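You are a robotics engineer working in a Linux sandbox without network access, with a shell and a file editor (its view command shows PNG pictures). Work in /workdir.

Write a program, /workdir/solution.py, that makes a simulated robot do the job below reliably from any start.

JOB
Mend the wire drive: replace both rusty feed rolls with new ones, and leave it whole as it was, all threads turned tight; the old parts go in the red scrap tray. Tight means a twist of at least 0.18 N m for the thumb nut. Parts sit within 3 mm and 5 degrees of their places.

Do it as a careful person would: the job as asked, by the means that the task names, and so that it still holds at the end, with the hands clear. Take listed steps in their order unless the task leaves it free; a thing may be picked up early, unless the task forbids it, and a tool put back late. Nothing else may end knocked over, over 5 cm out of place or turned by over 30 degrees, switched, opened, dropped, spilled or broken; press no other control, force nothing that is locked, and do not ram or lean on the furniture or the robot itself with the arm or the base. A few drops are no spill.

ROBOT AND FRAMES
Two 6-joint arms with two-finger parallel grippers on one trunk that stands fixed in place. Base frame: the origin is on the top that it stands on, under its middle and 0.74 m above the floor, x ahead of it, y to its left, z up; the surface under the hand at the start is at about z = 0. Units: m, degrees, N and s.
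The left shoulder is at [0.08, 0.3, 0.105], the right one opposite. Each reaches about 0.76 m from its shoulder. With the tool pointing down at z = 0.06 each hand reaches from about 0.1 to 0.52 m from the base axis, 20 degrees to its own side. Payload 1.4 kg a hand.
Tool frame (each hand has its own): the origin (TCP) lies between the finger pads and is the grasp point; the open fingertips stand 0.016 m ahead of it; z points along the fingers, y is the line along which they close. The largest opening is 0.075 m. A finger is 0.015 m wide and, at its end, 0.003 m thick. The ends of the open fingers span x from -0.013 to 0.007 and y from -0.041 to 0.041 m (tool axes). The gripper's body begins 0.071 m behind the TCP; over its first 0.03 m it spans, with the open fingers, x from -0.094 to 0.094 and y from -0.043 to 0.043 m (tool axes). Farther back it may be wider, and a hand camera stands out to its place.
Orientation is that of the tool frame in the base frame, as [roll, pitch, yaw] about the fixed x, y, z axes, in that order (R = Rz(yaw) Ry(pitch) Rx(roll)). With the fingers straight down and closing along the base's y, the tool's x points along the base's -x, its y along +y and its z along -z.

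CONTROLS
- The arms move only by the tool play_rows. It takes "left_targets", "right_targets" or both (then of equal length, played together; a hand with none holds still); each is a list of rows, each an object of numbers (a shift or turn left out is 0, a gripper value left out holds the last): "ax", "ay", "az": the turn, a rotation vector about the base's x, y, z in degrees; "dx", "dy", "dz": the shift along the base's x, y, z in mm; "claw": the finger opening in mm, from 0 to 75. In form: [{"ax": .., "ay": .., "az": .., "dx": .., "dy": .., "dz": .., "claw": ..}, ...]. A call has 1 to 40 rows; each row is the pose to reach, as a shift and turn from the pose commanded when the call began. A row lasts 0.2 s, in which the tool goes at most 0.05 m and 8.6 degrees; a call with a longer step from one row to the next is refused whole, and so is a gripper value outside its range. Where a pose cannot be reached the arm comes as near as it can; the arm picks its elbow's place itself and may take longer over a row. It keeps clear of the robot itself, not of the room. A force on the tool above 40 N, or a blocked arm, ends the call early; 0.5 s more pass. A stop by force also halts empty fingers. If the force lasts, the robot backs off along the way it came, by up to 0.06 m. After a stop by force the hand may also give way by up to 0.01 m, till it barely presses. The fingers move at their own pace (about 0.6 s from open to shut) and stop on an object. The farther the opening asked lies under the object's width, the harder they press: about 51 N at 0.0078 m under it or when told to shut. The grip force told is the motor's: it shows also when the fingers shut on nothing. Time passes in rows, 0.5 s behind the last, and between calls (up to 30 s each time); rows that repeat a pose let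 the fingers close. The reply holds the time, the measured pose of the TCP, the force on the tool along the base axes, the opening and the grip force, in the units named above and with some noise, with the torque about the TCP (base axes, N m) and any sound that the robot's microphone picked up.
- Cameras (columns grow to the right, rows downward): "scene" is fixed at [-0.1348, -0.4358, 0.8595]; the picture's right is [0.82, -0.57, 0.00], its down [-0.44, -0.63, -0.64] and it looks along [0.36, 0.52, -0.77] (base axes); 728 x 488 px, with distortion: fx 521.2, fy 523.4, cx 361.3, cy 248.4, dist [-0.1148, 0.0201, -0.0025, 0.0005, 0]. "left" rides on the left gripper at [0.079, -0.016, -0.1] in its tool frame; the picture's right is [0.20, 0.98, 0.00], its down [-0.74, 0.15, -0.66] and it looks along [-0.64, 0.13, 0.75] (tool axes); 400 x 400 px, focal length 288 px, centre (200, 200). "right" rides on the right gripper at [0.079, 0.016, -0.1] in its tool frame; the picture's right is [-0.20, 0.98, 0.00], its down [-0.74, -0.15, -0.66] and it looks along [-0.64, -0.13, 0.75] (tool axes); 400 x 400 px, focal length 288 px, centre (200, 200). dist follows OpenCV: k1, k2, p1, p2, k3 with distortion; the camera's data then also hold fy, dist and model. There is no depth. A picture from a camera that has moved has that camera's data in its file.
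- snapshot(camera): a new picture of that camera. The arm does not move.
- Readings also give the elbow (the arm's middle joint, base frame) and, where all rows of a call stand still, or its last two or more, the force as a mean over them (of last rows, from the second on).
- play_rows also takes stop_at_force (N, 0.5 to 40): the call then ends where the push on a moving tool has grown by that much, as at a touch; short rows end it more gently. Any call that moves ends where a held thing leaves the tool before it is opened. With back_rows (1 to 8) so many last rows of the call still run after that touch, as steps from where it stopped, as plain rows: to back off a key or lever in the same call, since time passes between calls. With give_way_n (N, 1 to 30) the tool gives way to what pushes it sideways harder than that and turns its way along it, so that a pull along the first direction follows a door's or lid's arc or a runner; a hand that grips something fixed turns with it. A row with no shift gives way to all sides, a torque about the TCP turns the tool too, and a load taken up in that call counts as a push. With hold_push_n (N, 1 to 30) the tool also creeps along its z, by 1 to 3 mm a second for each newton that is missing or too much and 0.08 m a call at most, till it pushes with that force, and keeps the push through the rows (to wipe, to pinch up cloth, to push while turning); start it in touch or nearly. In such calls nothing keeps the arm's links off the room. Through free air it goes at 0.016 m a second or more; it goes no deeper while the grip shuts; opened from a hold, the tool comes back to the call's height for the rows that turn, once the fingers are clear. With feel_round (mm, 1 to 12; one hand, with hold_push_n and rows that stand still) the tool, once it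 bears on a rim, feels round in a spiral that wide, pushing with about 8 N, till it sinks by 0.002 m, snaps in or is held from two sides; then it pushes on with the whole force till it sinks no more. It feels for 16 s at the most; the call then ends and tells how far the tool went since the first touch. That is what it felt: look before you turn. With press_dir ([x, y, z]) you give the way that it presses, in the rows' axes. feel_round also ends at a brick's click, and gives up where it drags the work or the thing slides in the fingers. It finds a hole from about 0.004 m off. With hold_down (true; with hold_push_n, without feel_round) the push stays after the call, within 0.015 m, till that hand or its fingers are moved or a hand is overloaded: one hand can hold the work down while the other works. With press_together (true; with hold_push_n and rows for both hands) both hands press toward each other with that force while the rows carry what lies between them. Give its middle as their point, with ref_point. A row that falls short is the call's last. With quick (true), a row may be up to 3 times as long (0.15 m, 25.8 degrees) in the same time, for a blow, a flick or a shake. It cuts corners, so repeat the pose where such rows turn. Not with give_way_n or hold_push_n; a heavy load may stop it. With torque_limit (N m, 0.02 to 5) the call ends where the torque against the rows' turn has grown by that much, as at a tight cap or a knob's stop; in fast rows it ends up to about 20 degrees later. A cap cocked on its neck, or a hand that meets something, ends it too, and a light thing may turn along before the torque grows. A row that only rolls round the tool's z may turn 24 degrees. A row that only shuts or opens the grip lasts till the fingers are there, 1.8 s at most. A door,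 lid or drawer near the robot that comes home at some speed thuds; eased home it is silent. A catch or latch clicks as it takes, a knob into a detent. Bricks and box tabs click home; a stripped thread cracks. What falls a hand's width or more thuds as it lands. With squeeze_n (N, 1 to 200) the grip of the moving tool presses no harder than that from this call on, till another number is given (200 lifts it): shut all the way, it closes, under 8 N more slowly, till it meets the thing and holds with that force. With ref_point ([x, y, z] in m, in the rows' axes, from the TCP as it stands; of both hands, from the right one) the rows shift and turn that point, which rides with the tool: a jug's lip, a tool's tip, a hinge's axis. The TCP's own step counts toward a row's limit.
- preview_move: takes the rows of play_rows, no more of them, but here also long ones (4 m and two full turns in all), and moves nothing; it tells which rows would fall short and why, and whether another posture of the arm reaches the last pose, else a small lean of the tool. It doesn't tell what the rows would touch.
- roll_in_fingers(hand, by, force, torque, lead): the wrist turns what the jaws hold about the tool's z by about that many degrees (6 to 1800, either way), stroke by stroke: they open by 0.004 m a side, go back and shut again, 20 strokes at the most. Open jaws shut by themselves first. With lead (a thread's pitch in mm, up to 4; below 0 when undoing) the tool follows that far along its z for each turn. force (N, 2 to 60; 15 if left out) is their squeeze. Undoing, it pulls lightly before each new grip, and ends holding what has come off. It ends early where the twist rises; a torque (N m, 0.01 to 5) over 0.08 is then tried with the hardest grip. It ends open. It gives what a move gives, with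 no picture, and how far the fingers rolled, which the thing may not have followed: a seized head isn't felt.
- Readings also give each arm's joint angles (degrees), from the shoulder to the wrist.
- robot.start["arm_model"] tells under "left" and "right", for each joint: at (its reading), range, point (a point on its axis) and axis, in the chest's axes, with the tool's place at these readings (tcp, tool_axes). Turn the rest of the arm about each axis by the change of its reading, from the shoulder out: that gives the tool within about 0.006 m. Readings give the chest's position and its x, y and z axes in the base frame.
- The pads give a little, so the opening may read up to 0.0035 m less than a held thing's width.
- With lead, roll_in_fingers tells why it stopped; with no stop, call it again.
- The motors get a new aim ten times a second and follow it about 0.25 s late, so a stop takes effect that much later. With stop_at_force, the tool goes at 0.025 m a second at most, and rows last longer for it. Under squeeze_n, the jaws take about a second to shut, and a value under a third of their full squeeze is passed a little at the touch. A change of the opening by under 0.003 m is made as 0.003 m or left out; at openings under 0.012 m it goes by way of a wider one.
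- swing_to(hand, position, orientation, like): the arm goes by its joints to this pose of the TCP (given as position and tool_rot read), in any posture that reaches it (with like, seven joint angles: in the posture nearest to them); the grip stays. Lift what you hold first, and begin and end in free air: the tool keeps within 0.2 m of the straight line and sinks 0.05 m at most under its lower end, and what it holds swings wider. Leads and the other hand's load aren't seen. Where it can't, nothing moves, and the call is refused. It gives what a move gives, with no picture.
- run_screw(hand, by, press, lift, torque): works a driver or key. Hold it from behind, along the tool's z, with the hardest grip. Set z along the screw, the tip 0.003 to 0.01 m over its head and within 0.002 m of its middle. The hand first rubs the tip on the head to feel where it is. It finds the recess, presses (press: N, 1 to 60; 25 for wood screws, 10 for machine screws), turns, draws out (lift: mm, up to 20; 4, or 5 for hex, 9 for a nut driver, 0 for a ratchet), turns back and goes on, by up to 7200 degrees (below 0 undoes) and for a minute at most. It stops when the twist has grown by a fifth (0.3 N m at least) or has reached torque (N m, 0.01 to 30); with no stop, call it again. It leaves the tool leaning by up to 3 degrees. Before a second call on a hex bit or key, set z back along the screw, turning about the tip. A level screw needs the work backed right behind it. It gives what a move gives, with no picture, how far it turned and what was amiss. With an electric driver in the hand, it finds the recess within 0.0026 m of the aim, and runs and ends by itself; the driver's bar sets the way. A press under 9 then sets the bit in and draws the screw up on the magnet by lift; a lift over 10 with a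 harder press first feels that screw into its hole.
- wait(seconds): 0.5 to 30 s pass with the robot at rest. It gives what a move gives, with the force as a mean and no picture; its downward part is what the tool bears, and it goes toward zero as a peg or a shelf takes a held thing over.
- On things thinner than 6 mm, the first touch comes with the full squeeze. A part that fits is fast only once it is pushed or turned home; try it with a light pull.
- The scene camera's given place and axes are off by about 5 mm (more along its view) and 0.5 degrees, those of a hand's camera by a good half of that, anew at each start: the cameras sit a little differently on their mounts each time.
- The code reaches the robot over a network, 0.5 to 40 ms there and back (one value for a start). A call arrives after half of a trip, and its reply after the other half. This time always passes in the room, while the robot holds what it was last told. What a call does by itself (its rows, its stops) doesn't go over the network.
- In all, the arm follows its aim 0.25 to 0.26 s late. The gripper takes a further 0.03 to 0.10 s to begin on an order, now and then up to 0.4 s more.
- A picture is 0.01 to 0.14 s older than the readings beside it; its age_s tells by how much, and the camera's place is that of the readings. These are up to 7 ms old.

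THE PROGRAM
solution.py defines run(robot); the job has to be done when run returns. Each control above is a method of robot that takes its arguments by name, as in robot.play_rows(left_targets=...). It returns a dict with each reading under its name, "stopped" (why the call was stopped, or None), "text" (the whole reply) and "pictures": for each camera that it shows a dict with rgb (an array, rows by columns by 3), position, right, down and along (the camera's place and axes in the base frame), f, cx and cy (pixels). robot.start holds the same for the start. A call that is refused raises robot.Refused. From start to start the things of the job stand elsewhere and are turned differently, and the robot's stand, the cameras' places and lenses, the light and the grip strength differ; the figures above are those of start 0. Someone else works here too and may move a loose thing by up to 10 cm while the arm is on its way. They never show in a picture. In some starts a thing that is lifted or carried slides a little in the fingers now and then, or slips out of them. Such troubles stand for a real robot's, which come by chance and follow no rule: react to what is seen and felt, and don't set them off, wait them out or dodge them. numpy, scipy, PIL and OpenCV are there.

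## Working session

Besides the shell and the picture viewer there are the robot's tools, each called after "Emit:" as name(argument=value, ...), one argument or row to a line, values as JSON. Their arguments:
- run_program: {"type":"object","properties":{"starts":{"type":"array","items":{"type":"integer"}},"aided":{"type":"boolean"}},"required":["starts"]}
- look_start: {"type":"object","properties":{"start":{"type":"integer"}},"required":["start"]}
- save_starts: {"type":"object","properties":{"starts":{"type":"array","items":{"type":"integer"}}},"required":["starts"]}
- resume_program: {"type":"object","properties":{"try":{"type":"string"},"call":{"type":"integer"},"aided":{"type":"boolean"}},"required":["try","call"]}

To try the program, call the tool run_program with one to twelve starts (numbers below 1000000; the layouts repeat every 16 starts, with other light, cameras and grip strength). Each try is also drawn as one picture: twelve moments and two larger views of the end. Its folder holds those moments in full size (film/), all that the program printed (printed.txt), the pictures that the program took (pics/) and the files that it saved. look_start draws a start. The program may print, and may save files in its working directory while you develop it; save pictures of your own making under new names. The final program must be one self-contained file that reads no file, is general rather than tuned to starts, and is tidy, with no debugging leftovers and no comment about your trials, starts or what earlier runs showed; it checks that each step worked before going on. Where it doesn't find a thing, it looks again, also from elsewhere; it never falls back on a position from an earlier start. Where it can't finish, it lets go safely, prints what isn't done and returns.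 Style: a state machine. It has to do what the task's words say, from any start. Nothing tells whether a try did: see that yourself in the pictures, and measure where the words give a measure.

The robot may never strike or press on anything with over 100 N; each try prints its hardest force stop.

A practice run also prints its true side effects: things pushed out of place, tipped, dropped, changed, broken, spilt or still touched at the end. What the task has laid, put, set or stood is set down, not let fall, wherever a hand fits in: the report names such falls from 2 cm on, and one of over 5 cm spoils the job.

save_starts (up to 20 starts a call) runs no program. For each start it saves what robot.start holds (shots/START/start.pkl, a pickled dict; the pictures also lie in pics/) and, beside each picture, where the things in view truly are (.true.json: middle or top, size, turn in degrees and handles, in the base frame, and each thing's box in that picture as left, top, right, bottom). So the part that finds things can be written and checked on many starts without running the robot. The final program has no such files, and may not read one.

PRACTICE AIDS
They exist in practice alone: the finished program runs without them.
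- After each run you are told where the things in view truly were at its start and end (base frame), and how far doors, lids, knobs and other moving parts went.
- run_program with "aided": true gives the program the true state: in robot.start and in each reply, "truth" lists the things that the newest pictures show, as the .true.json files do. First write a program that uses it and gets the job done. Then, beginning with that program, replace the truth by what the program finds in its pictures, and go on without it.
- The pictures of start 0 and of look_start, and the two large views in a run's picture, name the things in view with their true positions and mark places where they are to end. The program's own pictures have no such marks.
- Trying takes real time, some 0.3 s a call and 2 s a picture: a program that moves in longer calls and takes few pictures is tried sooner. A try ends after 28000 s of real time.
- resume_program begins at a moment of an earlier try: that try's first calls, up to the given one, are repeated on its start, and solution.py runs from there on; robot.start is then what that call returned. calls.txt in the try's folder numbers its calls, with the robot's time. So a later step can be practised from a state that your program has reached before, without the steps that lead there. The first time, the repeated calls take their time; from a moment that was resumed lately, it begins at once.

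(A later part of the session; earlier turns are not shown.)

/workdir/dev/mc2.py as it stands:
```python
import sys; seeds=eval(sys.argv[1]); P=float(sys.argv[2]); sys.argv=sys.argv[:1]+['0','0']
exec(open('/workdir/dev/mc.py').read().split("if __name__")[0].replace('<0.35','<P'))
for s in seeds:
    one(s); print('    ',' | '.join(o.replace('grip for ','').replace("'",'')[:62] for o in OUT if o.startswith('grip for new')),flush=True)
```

```bash
cd /workdir; export OMP_NUM_THREADS=1 OPENBLAS_NUM_THREADS=1; sed -i "s/; P=float(sys.argv\[2\])/; PROB=float(sys.argv[2])/; s/'<0.35','<P'/'<0.35','<PROB'/" dev/mc2.py; (python3 dev/mc2.py "range(0,160,16)" 0 > /tmp/a.txt 2>&1 &) ; python3 dev/mc2.py "[12,48,50,96,115,122]" 0.35 > /tmp/b.txt 2>&1; sleep 100; cat /tmp/a.txt /tmp/b.txt
```

```text
0 ok 26s drags 0 parks 3 {}
     new roll 5.9 (right, rel lean 15, world lean 15, heading -10,  | new roll 5.8 (right, rel lean 40, world lean 40, heading 20, 0
16 ok 25s drags 0 parks 3 {}
     new roll 9.1 (right, rel lean 15, world lean 15, heading -10,  | new roll 6.0 (right, rel lean 40, world lean 40, heading 20, 0
32 ok 24s drags 0 parks 3 {}
     new roll 7.5 (right, rel lean 15, world lean 15, heading -10,  | new roll 5.8 (right, rel lean 40, world lean 40, heading 20, 0
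48 ok 26s drags 0 parks 3 {}
     new roll 14.4 (right, rel lean 25, world lean 25, heading 0, 0 | new roll 5.9 (right, rel lean 40, world lean 40, heading 20, 0
64 ok 24s drags 0 parks 3 {}
     new roll 9.0 (right, rel lean 15, world lean 15, heading -10,  | new roll 6.0 (right, rel lean 40, world lean 40, heading 20, 0
80 ok 24s drags 0 parks 3 {}
     new roll 6.0 (right, rel lean 15, world lean 15, heading 0, 0. | new roll 5.9 (right, rel lean 40, world lean 40, heading 20, 0
96 ok 26s drags 0 parks 3 {}
     new roll 12.6 (right, rel lean 25, world lean 25, heading 0, 0 | new roll 5.8 (right, rel lean 40, world lean 40, heading 20, 0
112 ok 24s drags 0 parks 3 {}
     new roll 6.1 (right, rel lean 15, world lean 15, heading 0, 0. | new roll 6.0 (right, rel lean 40, world lean 40, heading 20, 0
128 ok 25s drags 0 parks 3 {}
     new roll 5.9 (right, rel lean 15, world lean 15, heading 0, 0. | new roll 5.6 (right, rel lean 40, world lean 40, heading 20, 0
144 ok 24s drags 0 parks 3 {}
     new roll 7.8 (right, rel lean 15, world lean 15, heading 0, 0. | new roll 5.7 (right, rel lean 40, world lean 40, heading 20, 0
12 ok 25s drags 0 parks 3 {}
     new roll 10.6 (right, rel lean 15, world lean 15, heading -38, | new roll 4.6 (right, rel lean 15, world lean 15, heading -70, 
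48 ok 27s drags 0 parks 3 {}
     new roll 14.4 (right, rel lean 25, world lean 25, heading 0, 0 | new roll 4.2 (left, rel lean 0, world lean 0, heading -82, 0.0
50 ok 28s drags 0 parks 4 {}
     new roll 9.6 (left, rel lean 0, world lean 0, heading 10, 0.04 | new roll 6.3 (left, rel lean 30, world lean 30, heading -10, 0
96 ok 27s drags 0 parks 3 {}
     new roll 12.6 (right, rel lean 25, world lean 25, heading 0, 0 | new roll 5.8 (right, rel lean 40, world lean 40, heading 20, 0
115 ok 36s drags 1 parks 3 {}
     new roll 4.7 (right, rel lean 20, world lean 20, heading 0, 0. | new roll 4.8 (left, rel lean 10, world lean 10, heading -90, 0
122 ok 37s drags 1 parks 3 {}
     new roll inf None | new roll inf None | new roll inf None | new roll 4.3 (right, rel lean 10, world lean 10, heading 4, 0. | new roll 4.1 (right, rel lean 20, world lean 20, heading 0, 0.
```

```bash
cd /workdir; cat src/00_head.py src/10_solids.py src/15_parts.py
```

```text
"""Replace the two feed rolls of the wire drive.

The program is a state machine (see Job at the end).  The hand cameras are the
measuring instruments: solid models of the drive and of its parts are fitted to
the edges in their pictures, which gives the true pose of the hand beside the
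drive and of whatever the hand is about to take or already holds.
"""
import contextlib
import enum
import itertools
import re

import cv2
import numpy as np
from scipy import ndimage
from scipy.spatial.transform import Rotation

MM = 1e-3
UP = np.array([0.0, 0.0, 1.0])


# ---------------------------------------------------------------------------
# Poses (4 x 4 matrices)
# ---------------------------------------------------------------------------

def pose(position=(0, 0, 0), axes=None):
    T = np.eye(4)
    T[:3, 3] = position
    if axes is not None:
        T[:3, :3] = axes
    return T


def inv(T):
    return pose(-T[:3, :3].T @ T[:3, 3], T[:3, :3].T)


def apply(T, points):
    return np.asarray(points) @ T[:3, :3].T + T[:3, 3]


def apply_all(poses, points):
    return points @ poses[:, :3, :3].transpose(0, 2, 1) + poses[:, None, :3, 3]


def turn(rotvec):
    return Rotation.from_rotvec(rotvec).as_matrix()


def turn_z(degrees):
    return turn(np.radians(degrees) * UP)


def rotvec(axes):
    return Rotation.from_matrix(axes).as_rotvec()


def small(v):
    """The pose of a shift v[:3] and a turn v[3:]."""
    return pose(v[:3], turn(v[3:]))


def unsmall(T):
    return np.r_[T[:3, 3], rotvec(T[:3, :3])]


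def shifted(T, shift):
    return pose(T[:3, 3] + shift, T[:3, :3])


def turned_about(T, point, axes):
    return pose(point + axes @ (T[:3, 3] - point), axes @ T[:3, :3])


def unit(v):
    return v / np.maximum(np.linalg.norm(v, axis=-1, keepdims=True), 1e-12)


def turn_between(a, b):
    """The shortest turn that takes direction a to direction b."""
    axis = np.cross(a, b)
    return turn(unit(axis) * np.arctan2(np.linalg.norm(axis), a @ b))


def angle_between(a, b):
    return np.degrees(np.arctan2(np.linalg.norm(np.cross(a, b)), a @ b))


def tilt_of(T):
    return angle_between(T[:3, 2], UP)


def heading(v):
    return np.degrees(np.arctan2(v[1], v[0]))


def wrap(degrees, period=360.0):
    return (degrees + period / 2) % period - period / 2


def flat(v):
    return np.array([v[0], v[1], 0.0])


def gap(a, b):
    """The level distance between two points."""
    return float(np.hypot(a[0] - b[0], a[1] - b[1]))


# ---------------------------------------------------------------------------
# Solid models
# ---------------------------------------------------------------------------

GREY, BLACK, YELLOW, RUST, BLUE, GREEN, RED, STEEL, WOOD = range(9)
# Look of each material beside the grey bench: log brightness, redness, yellowness.
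LOOKS = np.array([[0.0, 0.0, 0.0], [-1.2, 0.0, 0.0], [-0.05, 0.27, 1.3], [-0.6, 0.29, 0.31], [-0.1, -0.4, -0.65],
                  [-0.9, -0.56, -0.21], [-0.35, 0.92, 0.52], [0.1, 0.0, 0.0], [0.1, 0.23, 0.44]])
# Of the coloured materials: the least chroma, the hue, and how far that may stray (degrees).
TINTS = {YELLOW: (0.58, 82, 14), RUST: (0.23, 47, 9), BLUE: (0.25, -122, 18), GREEN: (0.25, -159, 16),
         RED: (0.6, 29.5, 10), WOOD: (0.29, 62.5, 7)}
ALONG_X = turn([0, np.pi / 2, 0])
ALONG_Y = turn([np.pi / 2, 0, 0])


class Solid:
    """A box, or a tube about its own z.  Sizes are half sizes; of a tube: radius, bore, length."""

    def __init__(self, is_box, frame, size, material, weight):
        self.is_box, self.frame, self.size = is_box, frame, np.asarray(size, float)
        self.material, self.weight = material, weight

    def moved(self, T, weight=1.0):
        return Solid(self.is_box, T @ self.frame, self.size, self.material, self.weight * weight)

    def hit(self, origin, rays):
        """How far each ray goes till it meets the solid (inf if it misses), and the face met."""
        o = (origin - self.frame[:3, 3]) @ self.frame[:3, :3]
        d = rays @ self.frame[:3, :3]
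        d = np.where(np.abs(d) < 1e-9, 1e-9, d)
        slab_in = (-np.sign(d) * self.size - o) / d
        slab_out = (np.sign(d) * self.size - o) / d
        if self.is_box:
            near = slab_in.max(1)
            return np.where((near < slab_out.min(1)) & (near > 0), near, np.inf), slab_in.argmax(1)
        a, b, c = (u[..., 0] * v[..., 0] + u[..., 1] * v[..., 1] for u, v in ((d, d), (d, o), (o, o)))
        root = b * b - a * (c - self.size[0] ** 2)
        half = np.sqrt(np.maximum(root, 0))
        near = np.maximum((-b - half) / a, slab_in[:, 2])
        far = np.minimum((-b + half) / a, slab_out[:, 2])
        face = np.where(near > slab_in[:, 2], 0, 2)
        if self.size[1] > 0:
            in_bore = a * near ** 2 + 2 * b * near + c < self.size[1] ** 2
            wall = (-b + np.sqrt(np.maximum(b * b - a * (c - self.size[1] ** 2), 0))) / a
            near, face = np.where(in_bore, wall, near), np.where(in_bore, 1, face)
        return np.where((root > 0) & (near < far) & (near > 0), near, np.inf), face

    def distance(self, points, under=True):
        """How far points lie from the solid; with under, the room under it counts as solid too."""
        points = np.maximum(points, [-np.inf, -np.inf, self.frame[2, 3] if under else -np.inf])
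        p = np.abs((points - self.frame[:3, 3]) @ self.frame[:3, :3])
        if self.is_box:
            out = p - self.size
        else:
            out = np.stack([np.hypot(p[..., 0], p[..., 1]), p[..., 2]], -1) - self.size[::2]
        return np.linalg.norm(np.maximum(out, 0), axis=-1) + np.minimum(out.max(-1), 0)

    def outline(self, eye, step):
        """Points along the edges and contours, their tangents, and which edge each lies on."""
        lines, circles = [], []
        if self.is_box:
            for i in range(3):
                for s, t in ((1, 1), (1, -1), (-1, 1), (-1, -1)):
                    middle = np.roll([0.0, s, t], i) * self.size
                    lines.append((middle, np.eye(3)[i], self.size[i]))
        else:
            radius, bore, length = self.size
            circles = [(r, z) for r in (radius, bore) if r > 0 for z in (length, -length)]
            o = (eye - self.frame[:3, 3]) @ self.frame[:3, :3]
            if np.hypot(o[0], o[1]) > radius:
                spread = np.arccos(radius / np.hypot(o[0], o[1]))
                for a in np.arctan2(o[1], o[0]) + np.array([spread, -spread]):
                    lines.append((radius * np.array([np.cos(a), np.sin(a), 0]), UP, length))
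        points, tangents = [np.zeros((0, 3))], [np.zeros((0, 3))]
        for middle, along, length in lines:
            n = int(2 * length / step)
            points.append(middle + np.outer((np.arange(n) - (n - 1) / 2) * step, along))
            tangents.append(np.tile(along, (n, 1)))
        for r, z in circles:
            a = np.linspace(0, 2 * np.pi, max(10, int(2 * np.pi * r / step)), endpoint=False)
            points.append(np.c_[r * np.cos(a), r * np.sin(a), np.full(len(a), z)])
            tangents.append(np.c_[-np.sin(a), np.cos(a), np.zeros(len(a))])
        edge = np.concatenate([np.full(len(p), i) for i, p in enumerate(points)])
        return apply(self.frame, np.vstack(points)), np.vstack(tangents) @ self.frame[:3, :3].T, edge


def box(x, y, size_x, size_y, z0, z1, material, weight=1.0, yaw=0.0):
    frame = pose(np.array([x, y, (z0 + z1) / 2]) * MM, turn_z(yaw))
    return Solid(True, frame, np.array([size_x, size_y, z1 - z0]) * MM / 2, material, weight)


def disc(x, y, radius, z0, z1, material, weight=1.0, bore=0.0):
    frame = pose(np.array([x, y, (z0 + z1) / 2]) * MM)
    return Solid(False, frame, np.array([radius, bore, (z1 - z0) / 2]) * MM, material, weight)


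def rod(middle, axes, radius, length, material, weight=1.0):
    return Solid(False, pose(np.array(middle) * MM, axes), np.array([radius, 0, length / 2]) * MM,
                 material, weight)


def placed(solids, T, weight=1.0):
    """The solids at pose T; with weight 0 they only hide what lies behind them."""
    return [s.moved(T, weight) for s in solids]


def cast(solids, origin, rays):
    """For each ray the depth, the index of the solid met (-1 for none) and its face."""
    depth = np.full(len(rays), np.inf)
    index, face = np.full(len(rays), -1), np.zeros(len(rays), int)
    for i, solid in enumerate(solids):
        d, f = solid.hit(origin, rays)
        nearer = d < depth
        depth[nearer], index[nearer], face[nearer] = d[nearer], i, f[nearer]
    return depth, index, face


# ---------------------------------------------------------------------------
# The parts (mm).  The drive's frame lies on the bench under the middle of the
# guard, with x toward the motor.  A loose part's frame lies in its underside.
# ---------------------------------------------------------------------------

SHAFT_X, SHAFT_Y = 16.0, 33.0
GUARD_SEAT, ROLL_SEAT, NUT_SEAT = 78.0, 90.0, 102.0
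HUB_TOP, STUD_TOP, PIN_TOP, PIN_Y = 100.0, 109.0, 102.0, 78.0
SLEEVE = 15.0
SLACK = 14 * MM


def drive_body():
    solids = [box(37.4, 0, 149.3, 189.7, 68.8, 76.2, STEEL, 0.5),
              box(36.1, 0, 9.3, 7.4, 78, 97, YELLOW),
              disc(-3.2, 0, 16.2, 78, 86.1, BLACK, 0.5),
              box(34.7, 0, 114.6, 149.4, 0, 0.1, GREEN, 0.3),
              box(32, 0, 104.6, 104.6, 0, 68.8, GREEN, 0),
              rod((125, 0, 35), ALONG_X, 28, 110, BLACK, 0)]
    for s in (1, -1):
        x, y = SHAFT_X, s * SHAFT_Y
        solids += [disc(0, s * 78.4, 3.9, 78, 101, STEEL, 0.3),
                   box(36.2, s * 83.2, 17.1, 17.5, 78, 102.4, STEEL, 0.3),
                   rod((36.2, s * 83.3, 93.6), ALONG_Y, 3.6, 40.6, YELLOW),
                   disc(x, y, 22.9, 78, 89, BLACK, 0.5),
                   disc(x, y, 15, 89, 89.6, STEEL),
                   disc(x, y, 10.8, 89.6, 99.6, STEEL, 0.5),
                   disc(x, y, 3.2, 99.6, 108, STEEL, 0.3),
                   box(84.2, s * 32.9, 62.5, 16, 79.7, 88, BLACK, yaw=s * 60),
                   disc(72.2, s * 12.1, 4.8, 88, 92.7, STEEL),
                   disc(90.2, s * 43.3, 14.9, 88.6, 101.8, STEEL),
                   disc(90.2, s * 43.3, 4.8, 101.8, 102.7, BLACK)]
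    return solids


def guard_body():
    solids = [box(0, 0, 72.2, 176.5, 46.2, 46.5, YELLOW), box(0, 0, 14.5, 49, 46.5, 64.7, YELLOW, 0.3)]
    return solids + [disc(0, s * PIN_Y, SLEEVE / 2, 0, 46.2, YELLOW) for s in (1, -1)]


def tray_body():
    walls = [box(s * 53.5, 0, 3, 150, 0, 30, RED) for s in (1, -1)]
    return walls + [box(0, s * 73.5, 110, 3, 0, 30, RED) for s in (1, -1)] + [box(0, 0, 104, 144, 0, 4, RED, 0.01)]


def on_shafts(height):
    return [pose(np.array([SHAFT_X, s * SHAFT_Y, height]) * MM) for s in (1, -1)]


class Kind:
    """A kind of thing: its solids, its seats on the drive, and how it is gripped.

    top is the height of its coloured face, entry the height over its seat at
    which it meets its pin, tips_at that of the fingertips over its underside.
    patch bounds its area in a picture, in squares of its radius; plain is the
    least share of its edges that a picture must show.
    """

    def __init__(self, name, solids, colour, top, seats=(), entry=0.0, width=0.0, tips_at=0.0,
                 yaws=range(0, 360, 10), leans=(-25, -15, 0, 10, 20, 30, 40), patch=(0.25, 6), plain=0.55):
        self.name, self.solids, self.colour, self.seats = name, solids, colour, seats
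        self.top, self.entry, self.width, self.tips_at = top * MM, entry * MM, width * MM, tips_at * MM
        self.yaws, self.leans, self.patch, self.plain = yaws, leans, patch, plain
        self.opening = self.width + SLACK
        self.hull = np.vstack([s.outline(np.zeros(3), 0.012)[0] for s in solids if s.material != BLUE])
        self.height = self.hull[:, 2].max()
        self.middle = self.height / 2 * UP
        self.radius = np.linalg.norm(self.hull[:, :2], axis=1).max()
        top = self.hull[self.hull[:, 2] > self.top - 0.5 * MM]
        self.outline = np.vstack([top[::2] * [1, 1, 0], top[::4] * [0.5, 0.5, 0], np.zeros(3)])


DRIVE = drive_body()
GUARD = Kind("guard", guard_body(), YELLOW, 46.5, [pose(GUARD_SEAT * MM * UP)], PIN_TOP - GUARD_SEAT,
             width=50, tips_at=50, yaws=(0,), leans=(20, 30), patch=(0.15, 3))
OLD_ROLL = Kind("rusty roll", [disc(0, 0, 20, 0, 12, RUST, bore=11.2)], RUST, 12,
                on_shafts(ROLL_SEAT), HUB_TOP - ROLL_SEAT, width=40, tips_at=2.5, plain=0.43)
NEW_ROLL = Kind("new roll", [disc(0, 0, 20, 0, 12, STEEL, 0.5, bore=11.2), disc(0, 0, 18, -0.05, 12.05, BLUE, bore=13)],
                BLUE, 12, on_shafts(ROLL_SEAT), HUB_TOP - ROLL_SEAT, width=40, tips_at=2.5, patch=(0.05, 6))
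NUT = Kind("thumb nut", [disc(0, 0, 14.4, 0, 14.4, BLACK)], BLACK, 14.4,
           on_shafts(NUT_SEAT), STUD_TOP - NUT_SEAT, width=29, tips_at=3.5, patch=(1.5, 9))
TRAY = Kind("scrap tray", tray_body(), RED, 18)
BOARD = Kind("peg board", [box(0, 0, 70, 150, 0, 12, WOOD)] + [disc(0, s * 37, 8, 12, 20, WOOD, 0.01) for s in (1, -1)],
             WOOD, 12)
PARTS = (GUARD, NUT, OLD_ROLL, NEW_ROLL)
MAST = [disc(0, 0, 48, 0, 100, BLACK), box(-90, 0, 200, 60, 0, 600, BLACK)]
# The room round an arm's foot, out of which the robot keeps its hands.
ROUND_FOOT = [disc(0, 0, 62, 0, 350, BLACK), box(0, 0, 96, 216, 0, 48, BLACK)]
BENCH = box(300, 0, 2000, 2000, -200, 0, GREY)
# The middle of the part of the bench that both hands reach.
AHEAD = np.array([0.2, 0.0, 0.0])


def on_bench(point):
    """Whether a point lies on the part of the bench where the hands can work."""
    return -0.02 < point[0] < 0.58 and abs(point[1]) < 0.65
```

```bash
cd /workdir; cat src/40_arm.py src/45_plan.py
```

```text
# ---------------------------------------------------------------------------
# The arms
# ---------------------------------------------------------------------------

class Trouble(Exception):
    """A step did not work; the job looks at the state of things and goes on from there."""


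class FellShort(Trouble):
    """An arm did not go all the way: a joint is at its end, or it would meet the robot itself."""


class Chain:
    """An arm's kinematics, for many postures at once.  The elbow is kept from stretching out."""

    STRAIGHTEST = np.radians(34)

    def __init__(self, model, chest):
        self.used = [i for i, (low, high) in enumerate(model["range"]) if high > low]
        self.home = np.radians(model["at"])[self.used]
        self.limits = np.radians(model["range"])[self.used].T
        self.limits[0, 2] = max(self.limits[0, 2], self.STRAIGHTEST)
        self.points = apply(chest, np.array(model["point"])[self.used])
        self.axes = unit(np.array(model["axis"])[self.used]) @ chest[:3, :3].T
        self.tool = chest @ pose(model["tcp"], Rotation.from_matrix(np.transpose(model["tool_axes"])).as_matrix())

    def forward(self, postures):
        """The tool poses, and for each joint the motion that it gives to the base's origin."""
        T = np.tile(np.eye(4), (len(postures), 1, 1))
        twists = np.zeros((len(postures), 6, len(self.used)))
        for i, (point, axis) in enumerate(zip(self.points, self.axes)):
            twists[:, 3:, i] = T[:, :3, :3] @ axis
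            twists[:, :3, i] = np.cross(T[:, :3, :3] @ point + T[:, :3, 3], twists[:, 3:, i])
            step = np.tile(np.eye(4), (len(postures), 1, 1))
            step[:, :3, :3] = turn(np.outer(postures[:, i] - self.home[i], axis))
            step[:, :3, 3] = point - step[:, :3, :3] @ point
            T = T @ step
        return T @ self.tool, twists

    def solve(self, goals, seed, limits):
        """The postures nearest to the goals, place before direction, and by how much they miss (m).

        A joint that would go beyond its limit is held there, and the step is reckoned anew without it.
        """
        postures = np.clip(np.broadcast_to(seed, (len(goals), len(self.used))), *limits)
        for weight in [0.2] * 14 + [0.02] * 8:
            T, twists = self.forward(postures)
            error = np.c_[goals[:, :3, 3] - T[:, :3, 3],
                          weight * rotvec(goals[:, :3, :3] @ T[:, :3, :3].transpose(0, 2, 1))]
            miss = np.linalg.norm(error * ([1] * 3 + [0.1 / weight] * 3), axis=1)
            if miss.max() < 1e-5:
                break
            J = np.concatenate([twists[:, :3] + np.cross(twists[:, 3:], T[:, :3, 3:], axis=1),
                                weight * twists[:, 3:]], axis=1)
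            step = pull = np.einsum("nij,ni->nj", J, error)
            stuck = np.zeros(postures.shape, bool)
            for _ in range(3):
                stuck |= (postures <= limits[0]) & (step < 0) | (postures >= limits[1]) & (step > 0)
                free = J * ~stuck[:, None]
                step = np.linalg.solve(free.transpose(0, 2, 1) @ free + (0.02 * weight) ** 2 * np.eye(J.shape[2]),
                                       (pull * ~stuck)[..., None])[..., 0]
            step /= np.maximum(1, np.abs(step).max(1, keepdims=True) / 0.5)
            postures = np.clip(postures + step, *limits)
        return postures, miss


def between(a, b, shift_step, turn_step=7.0):
    """The poses after a, up to b, on the straight way."""
    shift, spin = b[:3, 3] - a[:3, 3], rotvec(b[:3, :3] @ a[:3, :3].T)
    n = int(max(1, np.ceil(np.linalg.norm(shift) / shift_step), np.ceil(np.degrees(np.linalg.norm(spin)) / turn_step)))
    return [pose(a[:3, 3] + k / n * shift, turn(k / n * spin) @ a[:3, :3]) for k in range(1, n + 1)]


class Arm:
    """One arm.  Its poses are true ones: the motors' readings with the joints' errors taken out."""

    def __init__(self, robot, side):
        start = robot.start
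        self.robot, self.side = robot, side
        self.model = start["arm_model"][side]
        self.chest = pose(start["chest position"], np.transpose(start["chest axes"]))
        self.drawn = Chain(self.model, self.chest)
        self.calibrate(np.zeros(6), np.zeros(3))
        self.mount = nominal_mount(side)
        self.held, self.grip, self.span = None, None, 0.0
        self.sees_drive = False
        self.heard = set()
        self.take_in(start)
        self.forget_aim()

    def calibrate(self, offsets, foot_shift):
        self.offsets = offsets
        self.chain = Chain(self.model, shifted(self.chest, foot_shift))
        self.foot = flat(self.chain.points[0])

    def take_in(self, reply):
        self.reply = reply
        rpy = reply[self.side + "_tool_rot"]
        self.reading = pose(reply[self.side + "_position"], Rotation.from_euler("xyz", rpy, degrees=True).as_matrix())
        told = np.radians(reply[self.side + "_joint angles"])[self.chain.used]
        self.joints = self.drawn.solve(self.reading[None], told, [told - 0.1, told + 0.1])[0][0]
        self.width = reply[self.side + "_width"]
        self.force, self.torque = np.array(reply[self.side + "_contact_force"]), np.array(reply[self.side + "_torque"])
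        for line in reply["text"].splitlines():
            if line.startswith("heard"):
                self.heard.update(re.findall("[a-z]+", line))

    def forget_aim(self):
        self.aim, self.wanted, self.trim = self.reading, self.joints, np.zeros(6)

    @property
    def posture(self):
        return self.joints + self.offsets

    @property
    def pose(self):
        return self.chain.forward(self.posture[None])[0][0]

    @property
    def goal(self):
        """Where the tool was last sent."""
        return self.chain.forward((self.wanted + self.offsets)[None])[0][0]

    @property
    def lag(self):
        return self.pose[:3, 3] - self.goal[:3, 3]

    @property
    def camera(self):
        return self.pose @ self.mount

    @property
    def grips(self):
        """Whether the fingers stand as far apart as the thing that they are to hold is wide."""
        return self.span - 5 * MM < self.width < self.span + 3 * MM

    def solve(self, goals, seed=None, spare=1.0):
        limits = self.chain.limits + self.offsets + np.radians([[spare], [-spare]])
        return self.chain.solve(np.asarray(goals), self.wanted + self.offsets if seed is None else seed, limits)

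    def play(self, postures, claw=None, **options):
        """Moves through the postures, with the fingers going to the opening claw.  Only a torque_limit may stop it."""
        wanted = np.asarray(postures) - self.offsets
        aims = [pose(T[:3, 3] + self.trim[:3], turn(self.trim[3:]) @ T[:3, :3]) for T in self.drawn.forward(wanted)[0]]
        turn_step = 24 if "quick" in options else 8.4
        steps = [T for a, b in zip([self.aim] + aims, aims) for T in between(a, b, 0.048, turn_step)]
        for first in range(0, len(steps), 40):
            rows = []
            for T in steps[first:first + 40]:
                move = np.r_[(T[:3, 3] - self.aim[:3, 3]) / MM, np.degrees(rotvec(T[:3, :3] @ self.aim[:3, :3].T))]
                rows.append(dict(zip(("dx", "dy", "dz", "ax", "ay", "az"), move.tolist())))
                if claw is not None:
                    rows[-1]["claw"] = float(claw / MM)
            self.take_in(self.robot.play_rows(**{self.side + "_targets": rows}, **options))
            self.aim = T
            if self.reply["stopped"]:
                self.forget_aim()
                if "torque_limit" in options and "torque" in self.reply["stopped"]:
                    return
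                raise Trouble(self.reply["stopped"])
            if "out of reach" in self.reply["text"]:
                self.forget_aim()
                raise FellShort("the %s hand fell short on its way" % self.side)
        self.wanted = wanted[-1]
        if self.held and not self.grips:
            raise Trouble("the %s has slipped from the fingers" % self.held.kind.name)

    def go(self, postures, claw=None):
        """Moves along a way.  Where the arm falls short, it goes a little way back."""
        try:
            self.play(postures, claw)
        except FellShort:
            gone = np.abs(postures - self.posture).max(1).argmin()
            self.play(postures[max(gone - 2, 0)::-1][:3])
            raise

    def follow(self, goals, seeds=None, **options):
        """Moves through tool poses.  At the end of its reach the tool leans, but it keeps to their places."""
        postures = self.solve(goals, seeds)[0]
        reached = self.chain.forward(postures)[0]
        jumps = np.abs(np.diff(postures, axis=0, prepend=[self.wanted + self.offsets]))
        if np.abs(reached - goals)[:, :3, 3].max() > 4 * MM or jumps.max() > np.radians(30):
            raise Trouble("the %s arm can't follow that way" % self.side)
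        self.play(postures, **options)

    def line(self, goal, step=0.02, **options):
        self.follow(between(self.goal, goal, step), **options)

    def shift(self, shift, step=0.01, **options):
        self.line(shifted(self.goal, shift), step, **options)

    def rise(self, height, step=0.01):
        """Goes up by that height, or as far as the arm reaches.  Gives the height gained."""
        start = self.goal
        goals = np.array(between(start, shifted(start, height * UP), step))
        postures = self.solve(goals, spare=2.0)[0]
        reached = np.abs(self.chain.forward(postures)[0] - goals)[:, :3, 3].max(1) < 4 * MM
        with contextlib.suppress(FellShort):
            self.play([self.wanted + self.offsets, *postures[np.logical_and.accumulate(reached)]])
        return self.goal[2, 3] - start[2, 3]

    def upright(self, point, yaw):
        """The tool's pose with the fingers straight down at a point; yaw counts from the line from the foot."""
        return pose(point, downward(heading(point - self.foot) + yaw)) @ pose(-PINCH)

    def yaw_of(self, T):
        return wrap(heading(-T[:3, 0]) - heading(apply(T, PINCH) - self.foot))

    def twist(self, yaw, lead=0.0, step=15.0, **options):
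        """Turns the upright tool about its fingertips to that yaw, following a thread of that lead."""
        point, first = apply(self.goal, PINCH), self.yaw_of(self.goal)
        yaws = np.linspace(first, yaw, int(abs(yaw - first) / step) + 2)[1:]
        goals = [self.upright(point + lead * (y - first) / 360 * UP, y) for y in yaws]
        self.follow(goals, self.chain.home, **options, **({"quick": True} if step > 8 else {}))

    def stay(self, rows=1, **options):
        self.play([self.wanted + self.offsets] * rows, **options)

    def relax(self):
        """Takes the aim back to where the tool is, so that it no longer presses."""
        self.play([self.posture])

    def correct(self, level, upright):
        """Aims beyond the goal by what the soft joints lack.  False if that is within the given bounds."""
        error = np.r_[-self.lag, rotvec(self.goal[:3, :3] @ self.pose[:3, :3].T)]
        error[2] *= abs(error[2]) > upright
        if not error[2] and max(np.linalg.norm(error[:2]), 0.05 * np.linalg.norm(error[3:])) < level:
            return False
        most = np.r_[[12 * MM] * 3, np.radians([3] * 3)]
        self.trim = np.clip(self.trim + 0.8 * error, -most, most)
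        return True

    def steady(self, level, upright=2 * MM, tries=5):
        for _ in range(tries):
            if not self.correct(level, upright):
                return
            self.stay()

    def picture(self):
        picture = Picture(self.robot.snapshot(camera=self.side)["pictures"][self.side])
        mask_gripper(picture, self.mount, self.width)
        return picture


class Calibration:
    """A Kalman filter for the drive's pose and for each arm's errors.

    An arm's errors are those of its joints, with a lasting part and a part that
    fades as the arm moves on, and a shift of its foot.
    """

    LASTING = np.radians([1.0, 2.0, 2.0, 3.5, 2.5, 2.5])
    FADING = np.radians([0.15, 0.2, 0.25, 0.35, 0.3, 0.3])
    FOOT = np.array([12.0, 8.0, 4.0]) * MM

    def __init__(self, arms):
        self.arms = arms
        self.drive = None
        self.errors = np.zeros((len(arms), 15))
        self.cov = np.diag(np.r_[np.zeros(6), np.tile(np.r_[self.LASTING, self.FADING, self.FOOT], len(arms))] ** 2)
        self.last = [arm.joints for arm in arms]

    def suppose(self, drive, cov):
        self.drive = drive
        self.cov[:6], self.cov[:, :6] = 0, 0
        self.cov[:6, :6] = cov

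    def fade(self, arm):
        k = self.arms.index(arm)
        fading = np.arange(6) + 15 * k + 12
        keep = 0.98 * np.exp(-np.linalg.norm(arm.joints - self.last[k]) / np.radians(80))
        self.last[k] = arm.joints
        self.errors[k, 6:12] *= keep
        self.cov[fading] *= keep
        self.cov[:, fading] *= keep
        self.cov[fading, fading] += (1 - keep ** 2) * self.FADING ** 2
        self.hand_out()

    def expect(self, arm, drive):
        """The drive's pose in the arm's camera, its covariance, and how it hangs on the state."""
        first = 6 + 15 * self.arms.index(arm)
        twists = arm.chain.forward(arm.posture[None])[1][0]
        H = np.zeros((6, len(self.cov)))
        H[:, :6] = np.eye(6)
        H[:, first:first + 15] = -twist_map(inv(drive)) @ np.c_[twists, twists, np.eye(6, 3)]
        return inv(arm.camera) @ drive, H @ self.cov @ H.T, H

    def learn(self, arm, fit):
        before = np.zeros(len(self.cov))
        for _ in range(3):
            guess, cov, H = self.expect(arm, self.drive)
            gain = self.cov @ H.T @ np.linalg.solve(np.eye(6) + fit.info @ cov, fit.info)
            change = gain @ (unsmall(inv(guess) @ fit.T) + H @ before)
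            self.drive = self.drive @ small((change - before)[:6])
            self.errors += (change - before)[6:].reshape(self.errors.shape)
            before = change
            self.hand_out()
        self.cov = self.cov - gain @ H @ self.cov
        self.cov = (self.cov + self.cov.T) / 2

    def hand_out(self):
        for arm, errors in zip(self.arms, self.errors):
            arm.calibrate(errors[:6] + errors[6:12], errors[12:])


# ---------------------------------------------------------------------------
# Planning
# ---------------------------------------------------------------------------

def clearance(poses, hull, obstacles):
    """For each tool pose: the least room left beyond what is needed, and how cramped it is.

    More is needed far from the fingertips, and deep down beside a tall obstacle.
    """
    points = apply_all(poses, hull)
    needed = 0.06 * np.maximum(np.linalg.norm(hull - PINCH, axis=1) - 0.025, 0)
    least, cramped = np.ones(len(poses)), np.zeros(len(poses))
    low, high = points.min((0, 1)), points.max((0, 1))
    for solid in obstacles:
        middle = solid.frame[:3, 3]
        near = np.linalg.norm(solid.size) + 0.06
        if gap(np.clip(middle, low, high), middle) < near and low[2] < middle[2] + near:
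            room = solid.distance(points) - needed - 0.06 * np.clip(middle[2] - points[..., 2], 0, 0.08)
            least = np.minimum(least, room.min(1))
            cramped += np.exp(-np.maximum(room, -0.01) / (0.003 + needed)).max(1) ** 2
    return least, np.sqrt(cramped)


def past_mast(arm, swings, reach):
    """How near an arm comes to the robot's mast when it is swung inward by swings and reaches that far."""
    foot, ways = np.abs(arm.foot[:2]) * [1, -1], np.c_[np.cos(swings), np.sin(swings)]
    return np.linalg.norm(foot + np.clip(-ways @ foot, 0, reach - 0.05)[:, None] * ways, axis=1)


def rate(arm, goals, hull, obstacles, margin=0.0):
    """The cost of each tool pose as a place to work and to rise from (inf if it won't do)."""
    goals = np.asarray(goals)
    postures, miss = arm.solve(goals, arm.chain.home)
    cost = np.full(len(goals), np.inf)
    fits = np.flatnonzero(miss < 0.3 * MM)
    if len(fits):
        goals, postures = goals[fits], postures[fits]
        raised_miss = arm.solve(pose(0.035 * UP) @ goals, postures)[1]
        room, cramped = clearance(goals, hull, obstacles)
        joints = np.degrees(postures - arm.offsets)
        spare = np.minimum(joints - np.degrees(arm.chain.limits[0]), np.degrees(arm.chain.limits[1]) - joints)
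        strain = (np.exp(-spare / 4).sum(1) + (np.maximum(joints[:, 2] - 90, 0) / 55) ** 4
                  + ((joints[:, 4] - 90) / 100) ** 2 + (joints[:, 5] / 200) ** 2)
        reach = np.linalg.norm((goals[:, :3, 3] - arm.foot)[:, :2], axis=1)
        strain += np.exp((0.085 - past_mast(arm, postures[:, 0], reach)) / 0.006) + np.exp((0.12 - reach) / 0.008)
        total = 4 * cramped + strain + raised_miss / 0.007 + (reach / 0.45) ** 4
        cost[fits] = np.where((room > margin) & (raised_miss < 17 * MM), total, np.inf)
    return cost


def swing(a, b):
    n = int(np.ceil(np.degrees(np.abs(b - a).max()) / 6)) + 1
    return np.linspace(a, b, n + 1)[1:]


def find_way(arm, start, end, hull, obstacles, give, slant):
    """Postures that lead from start to end: up, round by the joints, and down.  None if there is no room.

    The way may use up as much as give of the room that is kept to spare.
    Close to the arm's own foot, it goes outward by slant as it climbs.
    """
    ends = arm.chain.forward(np.array([start, end]))[0]

    def climb(k, height):
        out = flat(ends[k][:3, 3] - arm.foot)
        way = max(0.0, height - ends[k][2, 3]) * (UP + slant * unit(out) * (np.linalg.norm(out) < 0.2))
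        seed = (start, end)[k]
        return np.vstack([seed, arm.solve(between(ends[k], shifted(ends[k], way), 0.02), seed, 4.0)[0]])

    best = (np.inf, None)
    allowed = min(0.0, clearance(ends, hull, obstacles)[0].min() - 2 * MM) - give
    for height in (0.0, 0.07, 0.11, 0.15, 0.18, 0.21, 0.24):
        up, down = climb(0, height), climb(1, height)[::-1]
        turned = np.r_[up[-1, :5], down[0, 5]], np.r_[down[0, :5], up[-1, 5]]
        for via in (None,) + turned:
            across = swing(up[-1], down[0]) if via is None else np.vstack([swing(up[-1], via), swing(via, down[0])])
            way = np.vstack([up[1:], across, down[1:]])
            poses = arm.chain.forward(way)[0]
            room = clearance(poses, hull, obstacles)[0]
            travel = np.linalg.norm(np.diff(poses[:, :2, 3], axis=0, prepend=ends[:1, :2, 3]), axis=1)
            travel += 0.1 * np.abs(np.diff(way[:, 5], prepend=start[5]))
            cost = 0.002 * len(way) + 30 * travel @ np.exp(-np.maximum(room, -0.02) / 0.008)
            if room.min() > allowed and cost < best[0]:
                best = (cost, way)
    return best[1]
```

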